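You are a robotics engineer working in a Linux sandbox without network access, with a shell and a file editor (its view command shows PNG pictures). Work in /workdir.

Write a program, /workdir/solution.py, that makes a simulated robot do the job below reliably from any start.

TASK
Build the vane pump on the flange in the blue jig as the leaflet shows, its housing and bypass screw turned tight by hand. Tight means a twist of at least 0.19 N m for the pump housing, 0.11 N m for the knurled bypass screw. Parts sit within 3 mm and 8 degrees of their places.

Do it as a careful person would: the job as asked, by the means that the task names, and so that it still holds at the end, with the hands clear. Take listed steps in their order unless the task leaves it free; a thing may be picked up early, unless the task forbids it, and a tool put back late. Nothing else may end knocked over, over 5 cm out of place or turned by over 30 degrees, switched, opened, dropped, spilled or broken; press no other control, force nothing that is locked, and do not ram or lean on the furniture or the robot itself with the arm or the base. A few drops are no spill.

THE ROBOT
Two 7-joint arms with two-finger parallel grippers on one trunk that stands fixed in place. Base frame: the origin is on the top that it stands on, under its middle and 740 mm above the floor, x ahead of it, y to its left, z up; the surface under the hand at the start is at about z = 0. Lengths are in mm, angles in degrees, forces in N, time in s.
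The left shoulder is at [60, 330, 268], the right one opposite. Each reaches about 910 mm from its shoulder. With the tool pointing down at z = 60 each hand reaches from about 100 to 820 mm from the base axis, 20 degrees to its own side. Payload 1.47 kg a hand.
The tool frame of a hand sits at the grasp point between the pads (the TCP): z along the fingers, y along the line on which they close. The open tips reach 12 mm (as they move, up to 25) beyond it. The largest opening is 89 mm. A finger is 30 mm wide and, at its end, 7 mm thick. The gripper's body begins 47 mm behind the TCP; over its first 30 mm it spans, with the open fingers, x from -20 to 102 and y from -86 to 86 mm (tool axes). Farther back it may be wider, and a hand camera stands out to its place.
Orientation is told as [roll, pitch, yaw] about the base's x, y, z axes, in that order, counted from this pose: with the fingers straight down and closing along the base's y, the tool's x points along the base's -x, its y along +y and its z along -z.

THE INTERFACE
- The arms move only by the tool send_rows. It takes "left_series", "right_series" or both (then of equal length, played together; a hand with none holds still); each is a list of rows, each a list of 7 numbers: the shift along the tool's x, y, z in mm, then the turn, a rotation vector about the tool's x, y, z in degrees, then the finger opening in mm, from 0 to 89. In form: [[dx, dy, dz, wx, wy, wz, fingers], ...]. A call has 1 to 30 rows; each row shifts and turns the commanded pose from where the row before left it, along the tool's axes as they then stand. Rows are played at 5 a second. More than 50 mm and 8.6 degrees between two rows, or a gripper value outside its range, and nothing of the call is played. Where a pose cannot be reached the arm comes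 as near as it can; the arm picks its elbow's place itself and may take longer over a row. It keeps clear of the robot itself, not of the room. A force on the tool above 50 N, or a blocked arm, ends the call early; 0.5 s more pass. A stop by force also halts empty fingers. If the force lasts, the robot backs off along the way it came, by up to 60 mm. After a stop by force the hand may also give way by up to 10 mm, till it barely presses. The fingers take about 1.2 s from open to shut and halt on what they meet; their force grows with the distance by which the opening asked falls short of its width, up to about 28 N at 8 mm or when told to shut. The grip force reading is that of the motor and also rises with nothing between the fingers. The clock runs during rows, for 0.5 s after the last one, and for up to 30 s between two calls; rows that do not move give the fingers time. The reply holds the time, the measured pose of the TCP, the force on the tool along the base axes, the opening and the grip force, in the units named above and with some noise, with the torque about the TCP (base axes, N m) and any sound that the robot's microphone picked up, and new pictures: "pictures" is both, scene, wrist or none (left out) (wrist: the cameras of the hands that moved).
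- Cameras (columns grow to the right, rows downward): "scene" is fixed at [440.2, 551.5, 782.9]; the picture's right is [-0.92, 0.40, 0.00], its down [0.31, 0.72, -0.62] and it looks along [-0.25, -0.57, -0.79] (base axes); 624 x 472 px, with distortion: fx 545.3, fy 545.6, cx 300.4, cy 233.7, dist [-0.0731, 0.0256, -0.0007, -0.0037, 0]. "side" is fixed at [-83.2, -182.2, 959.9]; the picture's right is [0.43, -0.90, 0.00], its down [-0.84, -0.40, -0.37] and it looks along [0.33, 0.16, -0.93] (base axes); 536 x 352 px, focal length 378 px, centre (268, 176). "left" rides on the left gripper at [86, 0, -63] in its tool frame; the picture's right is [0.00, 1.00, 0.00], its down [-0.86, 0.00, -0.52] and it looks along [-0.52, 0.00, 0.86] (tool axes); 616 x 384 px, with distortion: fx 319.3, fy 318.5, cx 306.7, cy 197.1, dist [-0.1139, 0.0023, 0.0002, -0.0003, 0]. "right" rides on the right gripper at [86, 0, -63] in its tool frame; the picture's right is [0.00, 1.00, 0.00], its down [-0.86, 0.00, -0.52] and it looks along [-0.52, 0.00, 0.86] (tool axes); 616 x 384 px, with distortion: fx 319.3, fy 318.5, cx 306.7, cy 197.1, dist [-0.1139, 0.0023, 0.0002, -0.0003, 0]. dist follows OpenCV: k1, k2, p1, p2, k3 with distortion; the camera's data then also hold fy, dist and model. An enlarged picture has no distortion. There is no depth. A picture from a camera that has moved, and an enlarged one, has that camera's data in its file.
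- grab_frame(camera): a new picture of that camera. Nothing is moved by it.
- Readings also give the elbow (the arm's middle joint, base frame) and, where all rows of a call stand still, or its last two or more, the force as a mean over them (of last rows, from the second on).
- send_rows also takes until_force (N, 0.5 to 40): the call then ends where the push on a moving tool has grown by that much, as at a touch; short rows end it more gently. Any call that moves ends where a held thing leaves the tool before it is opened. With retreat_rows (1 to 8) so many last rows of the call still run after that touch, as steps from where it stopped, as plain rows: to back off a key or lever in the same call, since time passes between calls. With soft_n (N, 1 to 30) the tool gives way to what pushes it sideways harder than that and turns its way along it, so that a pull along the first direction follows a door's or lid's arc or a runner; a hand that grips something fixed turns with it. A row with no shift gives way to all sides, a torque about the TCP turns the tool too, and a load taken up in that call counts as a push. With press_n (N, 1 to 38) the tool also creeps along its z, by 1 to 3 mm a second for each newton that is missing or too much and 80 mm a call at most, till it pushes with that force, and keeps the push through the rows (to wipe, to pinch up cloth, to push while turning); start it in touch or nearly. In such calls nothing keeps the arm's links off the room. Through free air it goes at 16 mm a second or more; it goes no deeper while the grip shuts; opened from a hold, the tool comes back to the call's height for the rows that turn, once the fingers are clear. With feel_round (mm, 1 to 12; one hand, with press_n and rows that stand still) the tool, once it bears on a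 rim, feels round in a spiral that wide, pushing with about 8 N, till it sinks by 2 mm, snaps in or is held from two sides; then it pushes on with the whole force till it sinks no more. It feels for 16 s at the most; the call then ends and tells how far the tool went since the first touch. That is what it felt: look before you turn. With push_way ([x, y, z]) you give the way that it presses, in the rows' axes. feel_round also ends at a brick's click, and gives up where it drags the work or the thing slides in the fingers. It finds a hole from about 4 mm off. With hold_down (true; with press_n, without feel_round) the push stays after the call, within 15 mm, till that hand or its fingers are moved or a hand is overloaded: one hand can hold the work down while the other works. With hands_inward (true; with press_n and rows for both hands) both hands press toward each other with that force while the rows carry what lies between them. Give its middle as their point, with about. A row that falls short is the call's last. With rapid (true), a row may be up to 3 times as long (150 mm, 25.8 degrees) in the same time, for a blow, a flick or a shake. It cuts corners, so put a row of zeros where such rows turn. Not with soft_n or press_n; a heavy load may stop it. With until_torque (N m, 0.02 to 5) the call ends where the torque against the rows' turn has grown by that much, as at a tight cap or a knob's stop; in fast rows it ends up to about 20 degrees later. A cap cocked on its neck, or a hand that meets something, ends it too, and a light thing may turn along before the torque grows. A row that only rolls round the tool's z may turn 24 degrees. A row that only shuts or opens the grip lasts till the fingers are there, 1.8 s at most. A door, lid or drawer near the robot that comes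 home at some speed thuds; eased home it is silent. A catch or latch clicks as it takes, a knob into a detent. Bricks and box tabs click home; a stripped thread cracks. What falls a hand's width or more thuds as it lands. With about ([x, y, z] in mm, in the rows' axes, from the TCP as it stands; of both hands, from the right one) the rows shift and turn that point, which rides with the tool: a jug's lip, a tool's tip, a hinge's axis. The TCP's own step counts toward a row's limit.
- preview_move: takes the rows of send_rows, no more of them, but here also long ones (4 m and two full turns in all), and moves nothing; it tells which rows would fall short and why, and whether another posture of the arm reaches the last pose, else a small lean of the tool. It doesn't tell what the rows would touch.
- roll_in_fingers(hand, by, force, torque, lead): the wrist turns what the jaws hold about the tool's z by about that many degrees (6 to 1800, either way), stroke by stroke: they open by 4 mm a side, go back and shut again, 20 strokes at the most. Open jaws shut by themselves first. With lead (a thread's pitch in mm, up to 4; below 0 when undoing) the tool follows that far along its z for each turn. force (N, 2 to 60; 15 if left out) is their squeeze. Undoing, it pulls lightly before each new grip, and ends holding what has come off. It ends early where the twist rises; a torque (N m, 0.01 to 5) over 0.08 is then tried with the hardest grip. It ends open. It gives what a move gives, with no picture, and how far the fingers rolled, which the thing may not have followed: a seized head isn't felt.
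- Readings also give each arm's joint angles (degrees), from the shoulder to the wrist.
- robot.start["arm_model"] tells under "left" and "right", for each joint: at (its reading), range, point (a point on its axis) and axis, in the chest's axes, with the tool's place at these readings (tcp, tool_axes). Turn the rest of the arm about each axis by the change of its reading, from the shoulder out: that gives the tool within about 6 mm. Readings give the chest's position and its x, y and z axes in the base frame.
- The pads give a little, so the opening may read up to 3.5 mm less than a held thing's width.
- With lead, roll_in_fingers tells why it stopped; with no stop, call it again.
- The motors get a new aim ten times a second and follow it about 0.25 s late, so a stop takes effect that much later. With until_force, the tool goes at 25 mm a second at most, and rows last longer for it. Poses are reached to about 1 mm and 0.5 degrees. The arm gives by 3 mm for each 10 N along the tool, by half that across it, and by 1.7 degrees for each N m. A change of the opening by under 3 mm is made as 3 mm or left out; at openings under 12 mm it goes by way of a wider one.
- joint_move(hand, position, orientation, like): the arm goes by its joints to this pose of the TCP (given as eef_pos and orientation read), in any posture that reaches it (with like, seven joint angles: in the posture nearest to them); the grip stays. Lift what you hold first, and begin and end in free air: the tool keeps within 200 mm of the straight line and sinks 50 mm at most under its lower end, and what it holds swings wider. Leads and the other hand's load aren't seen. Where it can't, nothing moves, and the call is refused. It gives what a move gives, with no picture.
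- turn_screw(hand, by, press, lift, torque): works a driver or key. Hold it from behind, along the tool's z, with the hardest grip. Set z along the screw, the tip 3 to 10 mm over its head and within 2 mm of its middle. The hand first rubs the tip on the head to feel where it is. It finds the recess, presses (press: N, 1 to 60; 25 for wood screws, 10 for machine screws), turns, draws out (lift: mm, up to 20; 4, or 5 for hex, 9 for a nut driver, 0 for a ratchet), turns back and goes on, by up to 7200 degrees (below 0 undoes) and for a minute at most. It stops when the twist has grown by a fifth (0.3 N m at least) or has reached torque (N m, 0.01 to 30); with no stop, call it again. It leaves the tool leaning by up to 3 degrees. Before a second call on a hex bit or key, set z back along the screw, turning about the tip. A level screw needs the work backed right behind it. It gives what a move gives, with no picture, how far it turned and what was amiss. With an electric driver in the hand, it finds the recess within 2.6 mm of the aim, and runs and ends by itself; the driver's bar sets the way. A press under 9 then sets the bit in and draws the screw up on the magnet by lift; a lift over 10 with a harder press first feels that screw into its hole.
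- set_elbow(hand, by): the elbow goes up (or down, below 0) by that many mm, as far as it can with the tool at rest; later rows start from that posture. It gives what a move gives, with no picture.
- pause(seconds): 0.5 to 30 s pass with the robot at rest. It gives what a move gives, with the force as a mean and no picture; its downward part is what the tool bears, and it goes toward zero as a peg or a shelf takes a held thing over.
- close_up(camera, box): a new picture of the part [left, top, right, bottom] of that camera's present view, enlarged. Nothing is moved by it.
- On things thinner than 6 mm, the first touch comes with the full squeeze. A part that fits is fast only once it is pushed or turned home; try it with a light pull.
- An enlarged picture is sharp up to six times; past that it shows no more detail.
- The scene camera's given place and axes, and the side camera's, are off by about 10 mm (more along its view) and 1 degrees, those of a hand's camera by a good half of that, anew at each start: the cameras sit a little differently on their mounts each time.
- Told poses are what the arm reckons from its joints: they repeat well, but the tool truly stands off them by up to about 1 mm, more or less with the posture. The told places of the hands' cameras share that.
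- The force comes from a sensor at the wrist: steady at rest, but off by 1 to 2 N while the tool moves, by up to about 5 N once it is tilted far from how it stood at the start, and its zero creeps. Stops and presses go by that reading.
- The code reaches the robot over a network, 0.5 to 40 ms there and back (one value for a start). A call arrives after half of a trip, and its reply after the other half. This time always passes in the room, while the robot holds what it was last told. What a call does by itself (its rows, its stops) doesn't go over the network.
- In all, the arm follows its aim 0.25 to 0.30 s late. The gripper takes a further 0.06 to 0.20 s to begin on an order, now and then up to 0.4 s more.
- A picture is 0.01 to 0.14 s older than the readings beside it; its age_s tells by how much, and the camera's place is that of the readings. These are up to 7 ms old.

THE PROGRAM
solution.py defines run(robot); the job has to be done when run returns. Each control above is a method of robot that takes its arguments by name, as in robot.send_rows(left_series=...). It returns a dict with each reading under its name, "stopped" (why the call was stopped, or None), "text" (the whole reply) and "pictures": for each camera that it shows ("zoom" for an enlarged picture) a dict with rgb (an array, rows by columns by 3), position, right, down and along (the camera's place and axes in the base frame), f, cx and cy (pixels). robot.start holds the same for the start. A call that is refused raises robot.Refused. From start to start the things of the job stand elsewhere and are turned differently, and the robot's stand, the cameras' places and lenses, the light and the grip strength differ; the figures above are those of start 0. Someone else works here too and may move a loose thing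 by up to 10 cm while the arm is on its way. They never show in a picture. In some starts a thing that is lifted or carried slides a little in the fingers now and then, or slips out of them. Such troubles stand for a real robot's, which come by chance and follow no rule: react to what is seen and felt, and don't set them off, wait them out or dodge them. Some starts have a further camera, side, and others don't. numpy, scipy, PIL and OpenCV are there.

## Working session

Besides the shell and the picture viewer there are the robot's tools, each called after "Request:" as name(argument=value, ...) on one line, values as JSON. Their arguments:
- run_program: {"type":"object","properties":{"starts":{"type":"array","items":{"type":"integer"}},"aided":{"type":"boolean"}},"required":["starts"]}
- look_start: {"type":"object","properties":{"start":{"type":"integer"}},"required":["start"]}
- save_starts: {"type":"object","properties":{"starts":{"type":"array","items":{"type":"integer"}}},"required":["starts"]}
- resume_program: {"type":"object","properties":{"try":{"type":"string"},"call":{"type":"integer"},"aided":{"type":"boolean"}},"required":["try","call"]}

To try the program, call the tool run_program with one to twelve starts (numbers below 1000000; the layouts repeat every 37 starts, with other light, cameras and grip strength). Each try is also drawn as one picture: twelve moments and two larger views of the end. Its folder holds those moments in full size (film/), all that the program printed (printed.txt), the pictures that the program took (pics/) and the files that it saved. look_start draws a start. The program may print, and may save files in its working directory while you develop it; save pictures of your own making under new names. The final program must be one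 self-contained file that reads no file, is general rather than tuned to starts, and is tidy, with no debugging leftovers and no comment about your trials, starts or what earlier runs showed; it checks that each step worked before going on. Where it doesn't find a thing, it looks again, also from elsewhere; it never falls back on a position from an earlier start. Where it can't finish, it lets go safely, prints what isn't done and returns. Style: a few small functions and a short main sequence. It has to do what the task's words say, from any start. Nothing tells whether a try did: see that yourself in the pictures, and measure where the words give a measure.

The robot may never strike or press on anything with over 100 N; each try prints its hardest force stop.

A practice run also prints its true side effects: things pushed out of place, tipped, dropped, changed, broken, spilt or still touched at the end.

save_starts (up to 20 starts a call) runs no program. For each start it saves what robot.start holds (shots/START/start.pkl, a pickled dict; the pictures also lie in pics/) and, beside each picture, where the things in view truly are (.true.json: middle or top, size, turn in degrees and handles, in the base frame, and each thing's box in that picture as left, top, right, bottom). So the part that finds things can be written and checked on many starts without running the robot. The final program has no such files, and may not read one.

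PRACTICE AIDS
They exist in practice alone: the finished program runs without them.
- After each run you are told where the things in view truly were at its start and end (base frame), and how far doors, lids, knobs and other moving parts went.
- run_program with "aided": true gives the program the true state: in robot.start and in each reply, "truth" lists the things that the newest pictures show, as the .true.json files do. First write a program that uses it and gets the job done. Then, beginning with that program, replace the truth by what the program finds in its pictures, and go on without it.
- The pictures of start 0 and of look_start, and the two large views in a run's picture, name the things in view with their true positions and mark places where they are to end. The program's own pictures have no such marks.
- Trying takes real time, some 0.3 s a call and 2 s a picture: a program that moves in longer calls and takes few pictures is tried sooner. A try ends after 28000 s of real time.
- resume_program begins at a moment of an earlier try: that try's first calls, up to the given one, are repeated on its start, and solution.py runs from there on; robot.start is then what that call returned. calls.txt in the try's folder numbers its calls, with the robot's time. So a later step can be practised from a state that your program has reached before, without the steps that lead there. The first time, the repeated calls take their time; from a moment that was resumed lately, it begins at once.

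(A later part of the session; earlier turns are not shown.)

```bash
cd /workdir && cat src/f_arm.py src/g_find.py
```

```text
# ---------------------------------------------------------------- moving an arm

STILL, HOVER, PLAY = np.zeros(6), 100, 9
CAMERA_MOUNT = shift(86, 0, -63) @ spin('y', -31) @ spin('z', 90)
EASY_JOINTS = np.array([50, -25, -15, 125, -5, 70, 0])
PARKED = np.array([-60, -20, 0, 110, 0, 80, -90.0])
LOW_AIR = block(HERE, 4000, 4000, -100, 60)


class Arm:
    def __init__(self, robot, side, bench):
        self.robot, self.side, self.bench = robot, side, bench
        self.foot = np.array([60, 330 * SIDES[side]])
        self.other = self.held = self.grip = self.span = self.taken_from = None
        self.opening = 89
        self.load = np.zeros((0, 4))
        self.camera_error = np.eye(4)
        self.read(robot.start)
        self.aim = self.pose
        self.lens = View(robot.start['pictures'][side])
        self.mount = inv(self.pose) @ self.lens.told

    def read(self, reply):
        turn = Rotation.from_euler('xyz', reply[f'{self.side}_orientation'], degrees=True).as_matrix()
        self.pose = make_pose(reply[f'{self.side}_eef_pos'], turn) @ FINGERS_DOWN
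        self.joints = np.array(reply[f'{self.side}_joint angles'], float)
        self.force = np.array(reply[f'{self.side}_wrist_force'], float)
        self.moment = np.array(reply[f'{self.side}_moment'], float)
        self.width = reply[f'{self.side}_grip_width']
        return reply['stopped']

    def view_of(self, picture):
        fingers = [block(self.pose @ shift(y=sign * (self.width / 2 + 7)), 32, 15, -50, tip_reach(self.width) + 0.5)
                   for sign in (1, -1)]
        return View(picture, self.camera_error, fingers)

    def picture(self):
        return self.view_of(self.robot.grab_frame(camera=self.side)['pictures'][self.side])

    def close_up(self, point, radius):
        """An enlarged picture of what lies within the radius of the point."""
        self.lens.pose = self.pose @ self.mount @ self.camera_error
        half = np.clip(radius * self.lens.pixels_per_mm(point), 20, self.lens.size[1] / 2 - 1)
        middle = np.clip(self.lens.project(point), half, self.lens.size - 1 - half)
        box = [int(value) for value in np.r_[middle - half, middle + half]]
        return self.view_of(self.robot.close_up(camera=self.side, box=box)['pictures']['zoom'])

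    def send(self, steps, **options):
        rows = [[*map(float, step), float(self.opening)] for step in steps]
        for first in range(0, len(rows), 30):
            stopped = self.read(self.robot.send_rows(**{f'{self.side}_series': rows[first:first + 30]}, **options))
            if stopped:
                return stopped
        return None

    def move(self, goal, speed=100, **options):
        """Goes straight to the goal at a speed in mm a second; tells why it stopped early, if it did."""
        start, step = self.aim, step_between(self.aim, goal)
        count = int(max(norm(step[:3]) * 5 / speed, norm(step[3:]) / 8)) + 1
        way = [from_step(step * k / count) for k in range(count + 1)]
        stopped = self.send([step_between(*pair) for pair in zip(way, way[1:])] + [STILL], **options)
        share = step_between(start, self.pose)[:3] @ step[:3] / max(step[:3] @ step[:3], 1e-6)
        self.aim = start @ from_step(step * share) if stopped else goal
        if abs(step_between(self.aim, self.pose)).max() > 4:
            self.aim = self.pose
        self.check_hold()
        return stopped

    def approach(self, goal):
        """A careful move that is to touch nothing on its way."""
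        self.move(goal, speed=25, until_force=7)
        check(abs(step_between(goal, self.pose)).max() < 3, f'the {self.side} hand was held up')

    def roll(self, angle, pace, **options):
        stopped = self.send([[0, 0, 0, 0, 0, pace]] * (angle // pace), **options)
        self.aim = self.pose if stopped else self.aim @ spin('z', angle)
        return stopped

    def feel_round(self):
        self.send([STILL] * 3, press_n=6, feel_round=3, push_way=(-self.pose[2, :3]).tolist())
        self.aim = self.pose

    def set_opening(self, opening):
        self.opening = opening
        self.send([STILL] * 3)

    def take(self, thing, grip):
        self.span = thing.span()
        self.set_opening(max(self.span - 12, 0))
        sag = step_between(thing.pose @ grip, self.pose)
        self.held, self.grip, self.taken_from = thing, grip @ shift(sag[0], 0, sag[2]), thing.pose
        thing.hands += 1
        hull = hull_points(drum(inv(grip), thing.kind.width / 2, 0, thing.kind.height))[::3]
        self.load = np.c_[hull, np.zeros(len(hull))]
        self.check_hold()

    def check_hold(self):
        if self.held and abs(self.width - self.span) > 2.5:
            name = self.held.kind.name
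            self.release()
            raise Trouble(f'the {name} is not between the fingers')

    def release(self):
        self.held.pose = self.pose @ inv(self.grip)
        self.set_opening(self.span + PLAY)
        self.held.hands -= 1
        self.held, self.load = None, np.zeros((0, 4))

    def set_down(self, pose):
        self.travel(above(pose @ self.grip, HOVER), pose @ self.grip)
        self.move(pose @ self.grip, speed=25, until_force=5)
        self.release()
        self.move(above(self.aim, HOVER))

    def rise(self):
        if self.aim[2, 3] < 150:
            self.move(above(self.aim, 170 - self.aim[2, 3]))

    def withdraw(self):
        """Sets what the hand holds back where it came from, and takes the hand up into free air."""
        with suppress(Trouble):
            self.rise()
            if self.held:
                self.set_down(self.taken_from)
        self.rise()

    def is_parked(self):
        return abs(self.joints - PARKED).max() < 10

    def effort(self, point):
        return norm(point[:2] - self.foot) / 400 + 0.4 * self.is_parked()

    def gaps(self, joints, in_transit=True):
        """For each posture, its gap to the room and the other arm, and its gap to the arm's own links."""
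        frames = link_frames(self.side, joints)
        links = link_balls(self.side, frames)
        hand = place_balls(frames[6], np.vstack([hand_balls(self.width), self.load]))
        own = np.minimum(gap_between_balls(np.concatenate(links[4:] + [hand], -2), np.concatenate(links[:2], -2)),
                         gap_between_balls(hand, links[4]) + 10)
        other_frames = link_frames(self.other.side, self.other.joints if in_transit or self.other.held else PARKED)
        other = np.vstack(link_balls(self.other.side, other_frames) + [place_balls(other_frames[6], hand_balls(89)[6::4])])
        room = gap_to_solids(np.concatenate(links[1:] + [hand] * in_transit, -2), self.bench.solids() + [LOW_AIR] * in_transit)
        return np.minimum(room, gap_between_balls(np.concatenate(links[1:] + [hand], -2), other)), own

    def ease(self, joints):
        """1 for postures with room to move in every way, 0 or less for those with none."""
        frames = link_frames(self.side, joints)
        room, own = self.gaps(joints, in_transit=False)
        margin = np.minimum(joints - JOINT_LOW, JOINT_HIGH - joints) / [15, 15, 15, 12, 15, 15, 25]
        agility = np.linalg.svd(jacobian(self.side, frames), compute_uv=False)[:, -1]
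        return np.min([(room - 8) / 30, (own - 13) / 30, margin.min(-1) - 0.2, (agility - 0.08) / 0.2,
                       (frames[2][:, 2, 3] - 250) / 150], 0).clip(max=1)

    def posture_for(self, poses):
        """The best posture at the first pose from which the tool can go straight through the rest, and its ease."""
        joints = np.vstack([self.joints, SEEDS])
        ease = np.ones(len(joints))
        for pose in poses[::-1]:
            joints, solved = solve_joints(self.side, pose, joints)
            if not solved.any():
                return None, 0
            joints = joints[solved]
            ease = np.minimum(ease[solved], self.ease(joints))
        swing = norm(joints - self.joints, axis=1) / (300 if self.held else 1500)
        best = np.argmax(ease - swing - norm((joints - EASY_JOINTS)[:, :6], axis=1) / 700 - 2 * (ease < 0.1))
        return (joints[best], ease[best]) if ease[best] > 0 else (None, 0)

    def way_is_free(self, start, end):
        share = np.linspace(0, 1, int(abs(end - start).max() / 3) + 3)
        room, own = self.gaps(start + share[:, None] * (end - start))
        from_ends = np.minimum(share, 1 - share) * abs(end - start).max()
        nearer = np.where(share < 0.5, 0, -1)
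        return ((room > np.minimum(room[nearer] - 3 + from_ends, 25)) & (own > np.minimum(own[nearer] - 3, 25))).all()

    def ways_to(self, goal):
        """Postures by way of which free, straight joint moves lead to the goal, the most direct first."""
        if self.way_is_free(self.joints, goal):
            yield [goal]
        detours = np.random.default_rng(0).normal(size=(400, 7)) * np.linspace(4, 70, 400)[:, None]
        middles = np.clip((self.joints + goal) / 2 + detours, JOINT_LOW + 10, JOINT_HIGH - 10)
        room, own = self.gaps(middles)
        for middle in middles[(room > 35) & (own > 20)]:
            if self.way_is_free(self.joints, middle) and self.way_is_free(middle, goal):
                yield [middle, goal]

    def jump(self, goal):
        """A straight joint move, halved until the tool keeps near the straight line; tells whether the robot took it."""
        tools = link_frames(self.side, np.linspace(self.joints, goal, 9))[6]
        path = tools[:, :3, 3]
        swing = norm(path - np.linspace(path[0], path[-1], 9), axis=1).max()
        if swing < 120 and path[:, 2].min() > path[::8, 2].min() - 30:
            angles = Rotation.from_matrix((tools[-1] @ FINGERS_DOWN)[:3, :3]).as_euler('xyz', degrees=True)
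            with suppress(self.robot.Refused):
                stopped = self.read(self.robot.joint_move(hand=self.side, position=path[-1].tolist(),
                                                          orientation=angles.tolist(), like=goal.tolist()))
                self.aim = self.pose if stopped else tools[-1]
                self.check_hold()
                check(not stopped, f'the {self.side} arm was stopped: {stopped}')
                return True
        return abs(goal - self.joints).max() > 15 and self.jump((self.joints + goal) / 2) and self.jump(goal)

    def go(self, goal):
        check(any(all(map(self.jump, way)) for way in islice(self.ways_to(goal), 4)), f'the {self.side} arm has no free way')

    def park(self):
        if not self.is_parked():
            self.go(PARKED)

    def travel(self, *poses):
        """Goes to the first pose, in a posture that suits the rest as well."""
        goal, _ = self.posture_for(poses)
        check(goal is not None, f'the {self.side} arm cannot reach {poses[-1][:3, 3].round()}')
        if not self.other.held:
            self.other.park()
        self.go(goal)

    def try_travel(self, pose):
        """Goes to the pose if that lies in free air and within reach; tells whether it did."""
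        if gap_to_solids(place_balls(pose, hand_balls(self.width)), self.bench.solids() + [LOW_AIR]) < 20:
            return False
        try:
            self.travel(pose)
        except Trouble:
            return False
        return True


def viewing_pose(point, distance, yaw, slant):
    """The tool pose whose camera looks at the point, along the yaw and slanted from straight down."""
    camera = shift(*point) @ spin('z', yaw) @ spin('y', 180 - slant) @ spin('z', 90) @ shift(z=-distance)
    return camera @ inv(CAMERA_MOUNT)



# ---------------------------------------------------------------- finding things

SURVEY = [(370, 130, 0, 0), (90, 130, -130, 15), (200, 470, 90, 10), (390, 420, 0, 5)]
FAINT, SURE, VERY_SURE = 0.22, 0.33, 0.55


def survey(arm, attempt):
    """Wide pictures of the arm's half of the bench, from other places at each attempt."""
    views, sign = [], SIDES[arm.side]
    offset = np.random.default_rng(attempt).uniform(-70, 70, 3) * min(attempt, 1)
    for x, y, yaw, slant in np.add(SURVEY, [*offset, 0]):
        if any(arm.try_travel(viewing_pose((x, sign * y, 0), height, sign * yaw + turn, slant))
               for turn in (0, 90, -90) for height in (380, 440)):
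            views.append(arm.picture())
    return views


def look_around(arm, point, radius, distances):
    """Close pictures of a place, one at about each distance, each from another side."""
    views, sides = [], []
    inward = heading(arm.foot - point[:2])
    target = point + arc(radius / 2, 0, pitch=radius)[:, :3]
    standpoints = [(farther, inward + turn, slant) for farther in (0, 70) for slant in (33, 12)
                   for turn in (-45, 45, 135, -135, 90, -90, 0)]
    for farther, yaw, slant in standpoints:
        if len(views) == len(distances):
            break
        pose = viewing_pose(point, distances[len(views)] + farther, yaw, slant)
        eye = (pose @ CAMERA_MOUNT)[:3, 3]
        tall = [solid for solid in arm.bench.cover() if solid.pose[2, 3] + solid.half[2] > point[2] + 20]
        if (all(unit(eye - point) @ side < 0.9 for side in sides) and in_plain_sight(target, eye, tall).mean() > 0.7
                and arm.try_travel(pose)):
            views.append(arm.close_up(point, radius))
            sides.append(unit(eye - point))
    return views


def plan_view(views, cover, z, cell):
    """The bench from above, sharp at the height z: a grid of points with their edges and tints."""
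    x, y = np.meshgrid(np.arange(-150, 760, cell), np.arange(-800, 800, cell))
    points = np.dstack([x, y, z + 0 * x])
    field, tints, weights = np.zeros(x.shape, complex), np.zeros(points.shape), np.full(x.shape, 0.01)
    for view in views:
        rows, columns = np.nonzero(view.shows(points[::8, ::8]))
        part = np.s_[8 * rows.min():8 * rows.max(), 8 * columns.min():8 * columns.max()]
        weight = view.sample(view.clear_of(cover), points[part]) * unit(view.pose[:3, 3] - points[part])[..., 2] ** 6
        field[part] += weight * edge_field(view.sample(view.tones, points[part]))
        tints[part] += weight[..., None] * view.sample(view.tints(), points[part])
        weights[part] += weight
    return points, field / weights, tints / weights[..., None]


def outline_scores(field, outline, cell):
    """How well the outline agrees with the field's edges at each place."""
    half = int(abs(outline[:, :2]).max() / cell) + 4
    stencil = np.zeros((2 * half + 1, 2 * half + 1), np.complex64)
    np.add.at(stencil, tuple(np.rint(half - outline[:, 1::-1] / cell).astype(int).T),
              -(outline[:, 3:5] @ [1, -1j]) ** 2 / len(outline))
    return signal.fftconvolve(np.complex64(field), ndimage.gaussian_filter(stencil, 0.5), 'same').real


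def scan(views, cover, kind, floors=(0, BOARD_TOP)):
    """Spots where a thing of this kind may lie, by its outline and its tint: scores and poses, the best first."""
    cell, spots = 3 if kind.width > 100 else 1.5, []
    yaws = np.arange(0, 360 / (kind.turns if len(kind.rests) == 1 else 1), max(500 / kind.width, 45 - 20 * cell))
    for floor in floors:
        points, field, tints = plan_view(views, cover, floor + kind.outline[0, 2], cell)
        scores = np.array([outline_scores(field, place_edges(spin('z', yaw), kind.outline), cell) for yaw in yaws])
        alike = np.exp(-(((tints - kind.tint) / [0.17, 0.33, 0.17]) ** 2).sum(-1))
        within, around = [ndimage.uniform_filter(alike, int(size * kind.width / cell)) for size in (0.85, 2)]
        busy = ndimage.gaussian_filter(abs(field), 6) - abs(ndimage.gaussian_filter(field, 6))
        merit = scores.max(0) + 0.6 * (within - around) + busy * (kind.width < 100)
        for peak in zip(*np.nonzero((merit == ndimage.maximum_filter(merit, 15)) & (merit > 0.2))):
            spots.append((merit[peak], shift(*points[peak][:2], floor) @ spin('z', yaws[scores[:, *peak].argmax()])))
    distinct = []
    for merit, spot in sorted(spots, key=lambda found: -found[0])[:150]:
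        if all(norm((spot - other)[:2, 3]) > max(0.7 * kind.width, 20) for _, other in distinct):
            distinct.append((merit, spot))
    return distinct


def recognise(kind, spot, views, cover):
    """Looks for a round part near the spot, flat on the bench, on a board or aslant; gives its likeness and its pose."""
    fits = []
    for rest in kind.rests:
        upright = lean(rest) < 1
        frame = shift(z=(rest @ shift(z=0.8 * kind.height))[2, 3])
        for yaw in range(0, 1 if upright else 360, 45):
            for floor, rise, slant in ((0, 2, 0), (BOARD_TOP, 2, 0), (max(spot[2, 3], 5), 8, 25)):
                start = shift(*spot[:2, 3], floor) @ spin('z', heading(spot[:3, 0]) + yaw)
                score, pose = search(kind.shape, start @ rest, start @ frame, views,
                                     (14, 14, rise, slant, slant * upright, 30), cover)
                fits.append((score - slant / 500, pose))
        if best_fit(fits)[0] > VERY_SURE:
            break
    turned = best_fit(fits)[1] @ spin('z', np.arange(0, 360 / kind.turns, 30))
    return best_fit([search(kind.shape, pose, pose, views, (1, 1, 0, 0, 0, 20), cover) for pose in turned])


def recognise_vane(spot, views, cover, dark_things):
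    """Looks for a vane near the spot, however it leans, by how much dark it covers; gives its likeness and its pose."""
    darks = [cv2.blur(view.carbon() * view.clear_of(dark_things), (3, 3)) for view in views]
    near = [solid for solid in cover if gap_to_solids(place_balls(spot, np.zeros((1, 4))), [solid]) < 10]

    def pose_at(steps, roll):
        x, y, z, tilt, _, yaw = steps.T
        return spot @ shift(x, y, z + 3) @ spin('z', yaw) @ spin('x', tilt) @ spin('z', roll) @ shift(z=-VANE.height / 2)

    def darkness(poses):
        skin = place_edges(poses, VANE_SKIN)
        bare = gap_to_solids(np.dstack([skin[..., :3], 0 * skin[..., 0]])[:, :, None], near) > 0
        areas = np.array([bare * abs(skin[..., 3:] @ unit((view.pose - spot)[:3, 3])) for view in views])
        covered = areas * [view.sample(dark, skin[..., :3]) for view, dark in zip(views, darks)]
        return covered.sum((0, 2)), areas.sum((0, 2))

    fits = []
    for roll in (0, 90):
        rough = pose_at(breed(lambda steps, _, roll=roll: [2, -1] @ np.array(darkness(pose_at(steps, roll))),
                              np.array([25, 25, 16, 150, 0, 180]), np.geomspace(5, 0.6, 12)), roll)
        score, pose = search(VANE.shape, rough, rough @ shift(z=VANE.height / 2), views, (1.5, 1.5, 2, 6, 6, 6), cover)
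        covered, whole = darkness(pose[None])
        fits.append((score * (covered[0] > 0.75 * whole[0]), pose))
    return best_fit(fits)
```

```bash
cd /workdir && cat src/h_stock.py src/i_grasp.py
```

```text
def calibrate(arm, spot):
    """Finds the jig near the spot and, from views of it, how the arm's camera truly sits; gives the jig's pose."""
    views = look_around(arm, (spot @ shift(JIG_MIDDLE, 0, 40))[:3, 3], 95, [280, 180] * 3)
    guesses = spot @ shift(JIG_MIDDLE) @ spin('z', [0, 180]) @ shift(-JIG_MIDDLE)
    fits = [[search(JIG.shape, guess, guess, [view], (16, 16, 16, 0, 0, 4)) for view in views] for guess in guesses]
    guess, fits = max(zip(guesses, fits), key=lambda pair: sum(score for score, _ in pair[1]))
    sights = [(view, pose) for view, (score, pose) in zip(views, fits) if score > SURE]
    check(len(sights) >= 3, 'the jig is not to be seen')

    def seeming(view, values):
        return view.pose @ inv(view.told @ from_step(values[:6])) @ guess @ from_step(values[6:])

    values = np.zeros(12)
    for reach in (40, 10, 2, 1, 0.7, 0.5):
        misses = [(view, match_edges(JIG.shape, pose if reach > 1 else seeming(view, values), view, min(reach, 1)))
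                  for view, pose in sights]
        values = robust_fit(lambda trial: np.concatenate([miss(seeming(view, trial)) for view, miss in misses]),
                            values, (5, 5, 10, 0.6, 0.6, 0.6, 10, 10, 0.02, 0.02, 0.02, 3), reach)
    arm.camera_error = from_step(values[:6])
    return guess @ from_step(values[6:] * [1, 1, 0, 0, 0, 1])


def find_leaflet(views, bench):
    """It stands beyond the jig and faces the robot."""
    spots = [spot for _, spot in scan(views, bench.cover(), LEAFLET, [0])
             if abs(heading(spot[:3, 0])) < 40 and spot[0, 3] > bench.first(JIG).pose[0, 3] + 150]
    score, pose = best_fit([search(LEAFLET.shape._replace(solids=[]), spot, spot, views, (8, 8, 0, 0, 0, 2))
                            for spot in spots[:3]])
    return [Thing(LEAFLET, pose)] * int(score > SURE)


def find_boards(views, bench):
    """The two kitting boards, the rack along a side of one, and the dark vanes in its pockets."""
    boards = [refine(BOARD.shape, spot, spot, views, (3, 3, 0.01, 0.01, 0.01, 2), bench.cover(), reach=4)
              for _, spot in scan(views, bench.cover(), BOARD, [0])[:2]]
    darkest = [cv2.erode(view.tints()[..., 1], np.ones((5, 5))) for view in views]

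    def pocket_brightness(rack):
        tops = (rack @ POCKETS @ shift(z=18))[None, :, :3, 3]
        return np.sort(np.min([view.sample(image, tops)[0] * view.sample(view.clear_of(bench.cover()), tops)[0]
                               for view, image in zip(views, darkest)], 0))[-2:].sum()

    check(boards, 'the kitting boards are not to be seen')
    rack = min((board @ spin('z', turn) for board in boards for turn in range(0, 360, 90)), key=pocket_brightness)
    return [Thing(BOARD, board) for board in boards] + [Thing(RACK, rack)] + [Thing(VANE, pose) for pose in rack @ POCKETS]


def find_bins(views, bench):
    """Blue things other than the jig are bins, to be left alone with all that is in them."""
    points, _, tints = plan_view(views, bench.cover() + bench.first(JIG).solids(), 30, 3)
    labels, _ = ndimage.label(ndimage.binary_dilation(ndimage.binary_opening(tints[..., 2] > 0.25), iterations=4))
    corners = [(points[patch][0, 0, :2], points[patch][-1, -1, :2]) for patch in ndimage.find_objects(labels)]
    return [block(shift(*(low + high) / 2), *(high - low), 0, 65) for low, high in corners if min(high - low) > 60]


def close_views(arms, point, radius, distance):
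    views = []
    for arm in sorted(arms, key=lambda arm: arm.effort(point)):
        views += look_around(arm, point, radius, [distance] * (2 - len(views)))
    return views


def free_end_up(vane, bench):
    """A vane's ends are alike: the one with more room round it counts as its top."""
    return max((vane, vane @ END_FOR_END),
               key=lambda pose: gap_to_solids(place_balls(shift(z=25) @ pose, np.array([[0, 0, 30, 0]])), bench.solids()))


def inspect(arms, kind, spot):
    """Looks closely at a spot; if the part is there, notes it as the next of its kind to be taken."""
    bench = arms[0].bench
    spot = make_pose([*spot[:2, 3], bench.floor_under(spot[:3, 3], kind.width / 4)], spot[:3, :3])
    views = close_views(arms, (spot @ shift(z=kind.height / 3))[:3, 3], kind.radius + 20, 210)
    if kind is VANE and views:
        dark_things = [solid for thing in bench.loose(VANE) + bench.loose(PLATE) for solid in thing.solids()]
        score, pose = recognise_vane(spot, views, bench.cover(), dark_things)
        pose = free_end_up(pose, bench)
    else:
        score, pose = recognise(kind, spot, views, bench.cover())
    found = score > SURE and not bench.part_at(Thing(kind, pose).middle())
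    if found:
        bench.things.insert(0, Thing(kind, pose))
    return found


def find_parts(arms, kind, spots, count=1):
    """Inspects the first spots until so many parts of the kind are found."""
    for merit, spot in spots[:8]:
        if count and merit > 0.35 and inspect(arms, kind, spot):
            count -= 1


def find_again(arms, thing):
    """Looks for a part under the place where it was last, then round about."""
    bench, last = arms[0].bench, shift(*thing.middle()[:2])
    bench.forget(thing)
    if not inspect(arms, thing.kind, last):
        spots = scan(close_views(arms, last[:3, 3], 200, 320), bench.cover(), thing.kind)
        find_parts(arms, thing.kind, sorted(spots, key=lambda found: norm((found[1] - last)[:2, 3]) / 400 - found[0]))


def next_part(arms, kind, attempt):
    """A loose part of the kind; if none is known, the whole bench is searched."""
    bench = arms[0].bench
    if not bench.loose(kind):
        find_parts(arms, kind, scan([view for arm in arms for view in survey(arm, attempt + 1)], bench.cover(), kind))
    check(bench.loose(kind), f'no {kind.name} is to be seen')
    return bench.loose(kind)[0]


def get_bearings(arms):
    """Surveys the bench, calibrates the hands' cameras on the jig and finds everything else."""
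    bench = arms[0].bench
    for attempt in range(4):
        try:
            bench.things = []
            pictures = [(arm, view) for arm in arms for view in survey(arm, attempt)]
            views = [view for _, view in pictures]
            _, spot = best_fit(scan(views, bench.cover(), JIG, [0]))
            check(spot is not None, 'the jig is not to be seen')
            bench.things = [Thing(JIG, spot, fitted=True)]
            for arm in arms[::-1]:
                bench.first(JIG).pose = calibrate(arm, bench.first(JIG).pose)
            for arm, view in pictures:
                view.pose = view.told @ arm.camera_error
            bench.things += find_leaflet(views, bench)
            bench.things += find_boards(views, bench)
            bench.bins = find_bins(views, bench)
            for kind, count in ((HOUSING, 1), (PLATE, 2), (RING, 1), (ROTOR, 1), (SCREW, 1)):
                find_parts(arms, kind, scan(views, bench.cover() + bench.first(JIG).solids(), kind), count)
            return
        except Trouble as trouble:
            print(f'Looking again: {trouble}')
    raise Trouble('the jig and the kitting boards were not found')


# ---------------------------------------------------------------- choosing a grip

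def above(pose, height):
    """The tool pose raised as straight up as it can go without a sideways move of the jaws."""
    across = pose[..., :3, 1]
    return shift(*np.moveaxis(height * unit([0, 0, 1] - across * across[..., 2:]), -1, 0)) @ pose


def righted(pose, share=1):
    """The tool pose turned about the TCP by that share of the way to fingers down."""
    turn = unit(np.cross(pose[:3, 2], [0, 0, -1])) * (180 - lean(pose)) * share
    return moved(pose, shift(*pose[:3, 3]), np.r_[0, 0, 0, turn])


def way_in(pose, height):
    """From an upright lookout above the tool pose down to it."""
    return [righted(above(pose, height), share) for share in np.linspace(1, 0, 1 + int(190 - lean(pose)) // 25)] + [pose]


def hand_gap(poses, opening, solids):
    return gap_to_solids(place_balls(poses, hand_balls(opening)), solids)


def awkwardness(poses, thing, bench):
    """0 for upright tool poses with room all round, more for slanted or tight ones, infinite where there is no room."""
    span, solids = thing.span(), bench.solids_near(poses[..., :3, 3].reshape(-1, 3).mean(0), 280, thing)
    fits = np.min([hand_gap(shift(z=1) @ poses, width, solids) for width in (span, span + PLAY)], 0) > 0.3
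    room = np.zeros(fits.shape)
    room[fits] = np.min([hand_gap(above(poses[fits], height), span + PLAY, solids) for height in (5, 15, 35, 70)], 0)
    return np.where(room > 2.5, 4 * (1 - room.clip(0, 12) / 12) ** 2 + (180 - lean(poses)) / 30, np.inf)


def ways_to_hold(thing):
    """Tool poses in the part's frame. A lying part is taken aslant, so that the hand can stand it up."""
    kind, uppermost = thing.kind, heading(thing.pose[2, :2])
    sides = [90 * round(uppermost / 90)] if kind is VANE else [uppermost - 12, uppermost, uppermost + 12]
    if lean(thing.pose) < 45:
        around, slant, roll = combinations(np.arange(0, 360, 180 if kind is VANE else 15), [0, 15, 30], [0, 180])
        pivot, tips = shift(15 - slant / 3, 0, kind.tips), shift(15)
    elif thing.lies_on_its_face():
        around, slant, roll = combinations(sides, 90, [0, 180])
        pivot, tips = shift(z=13), shift(15, 0, 1.3)
    else:
        around, slant, aside, roll = combinations(sides, [40, 55, 70, 90, 110], [-8, 0, 5, 10], [0, 180])
        pivot, tips = shift(z=kind.tips + 5), shift(aside, 0, 4)
    return spin('z', around) @ pivot @ FINGERS_DOWN @ spin('y', slant) @ tips @ shift(z=-tip_reach(thing.span())) @ spin('z', roll)


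def choose_grip(arms, thing, goals, attempt):
    """The arm, the grip and the number of the goal that suit both taking the part and setting it there, if any do.

    The later the attempt, the more the choice is left to chance.
    """
    grips = ways_to_hold(thing)
    costs = awkwardness(thing.pose @ grips, thing, arms[0].bench)
    costs += np.random.default_rng(attempt).uniform(0, 0.4 * attempt, len(grips))
    grips, costs = grips[costs < np.inf], costs[costs < np.inf]
    if not len(grips):
        return None
    costs = (costs + awkwardness(goals[:, None] @ grips, thing, arms[0].bench)
             + np.array([arm.effort(thing.middle()) for arm in arms])[:, None, None])
    best, least, strains = None, np.inf, {}

    def strain(arm, end, poses):
        key = (arm.side, end, *poses[-1][:3, :3].round(2).ravel())
        if key not in strains:
            joints, ease = arm.posture_for(poses)
            strains[key] = 4 * (1 - ease) ** 2 + 1.5 * (abs(joints[4]) > 90) if ease > 0.1 else np.inf
        return strains[key]

    for a, goal, g in zip(*np.unravel_index(np.argsort(costs, axis=None), costs.shape)):
        cost = costs[a, goal, g]
        if cost >= least - 0.3:
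            break
        cost += strain(arms[a], 'start', [above(thing.pose @ grips[g], HOVER), thing.pose @ grips[g]])
        if cost < least - 0.1:
            cost += strain(arms[a], 'goal', way_in(goals[goal] @ grips[g], 70))
            if cost < least:
                best, least = (arms[a], grips[g], goal), cost
    return best
```

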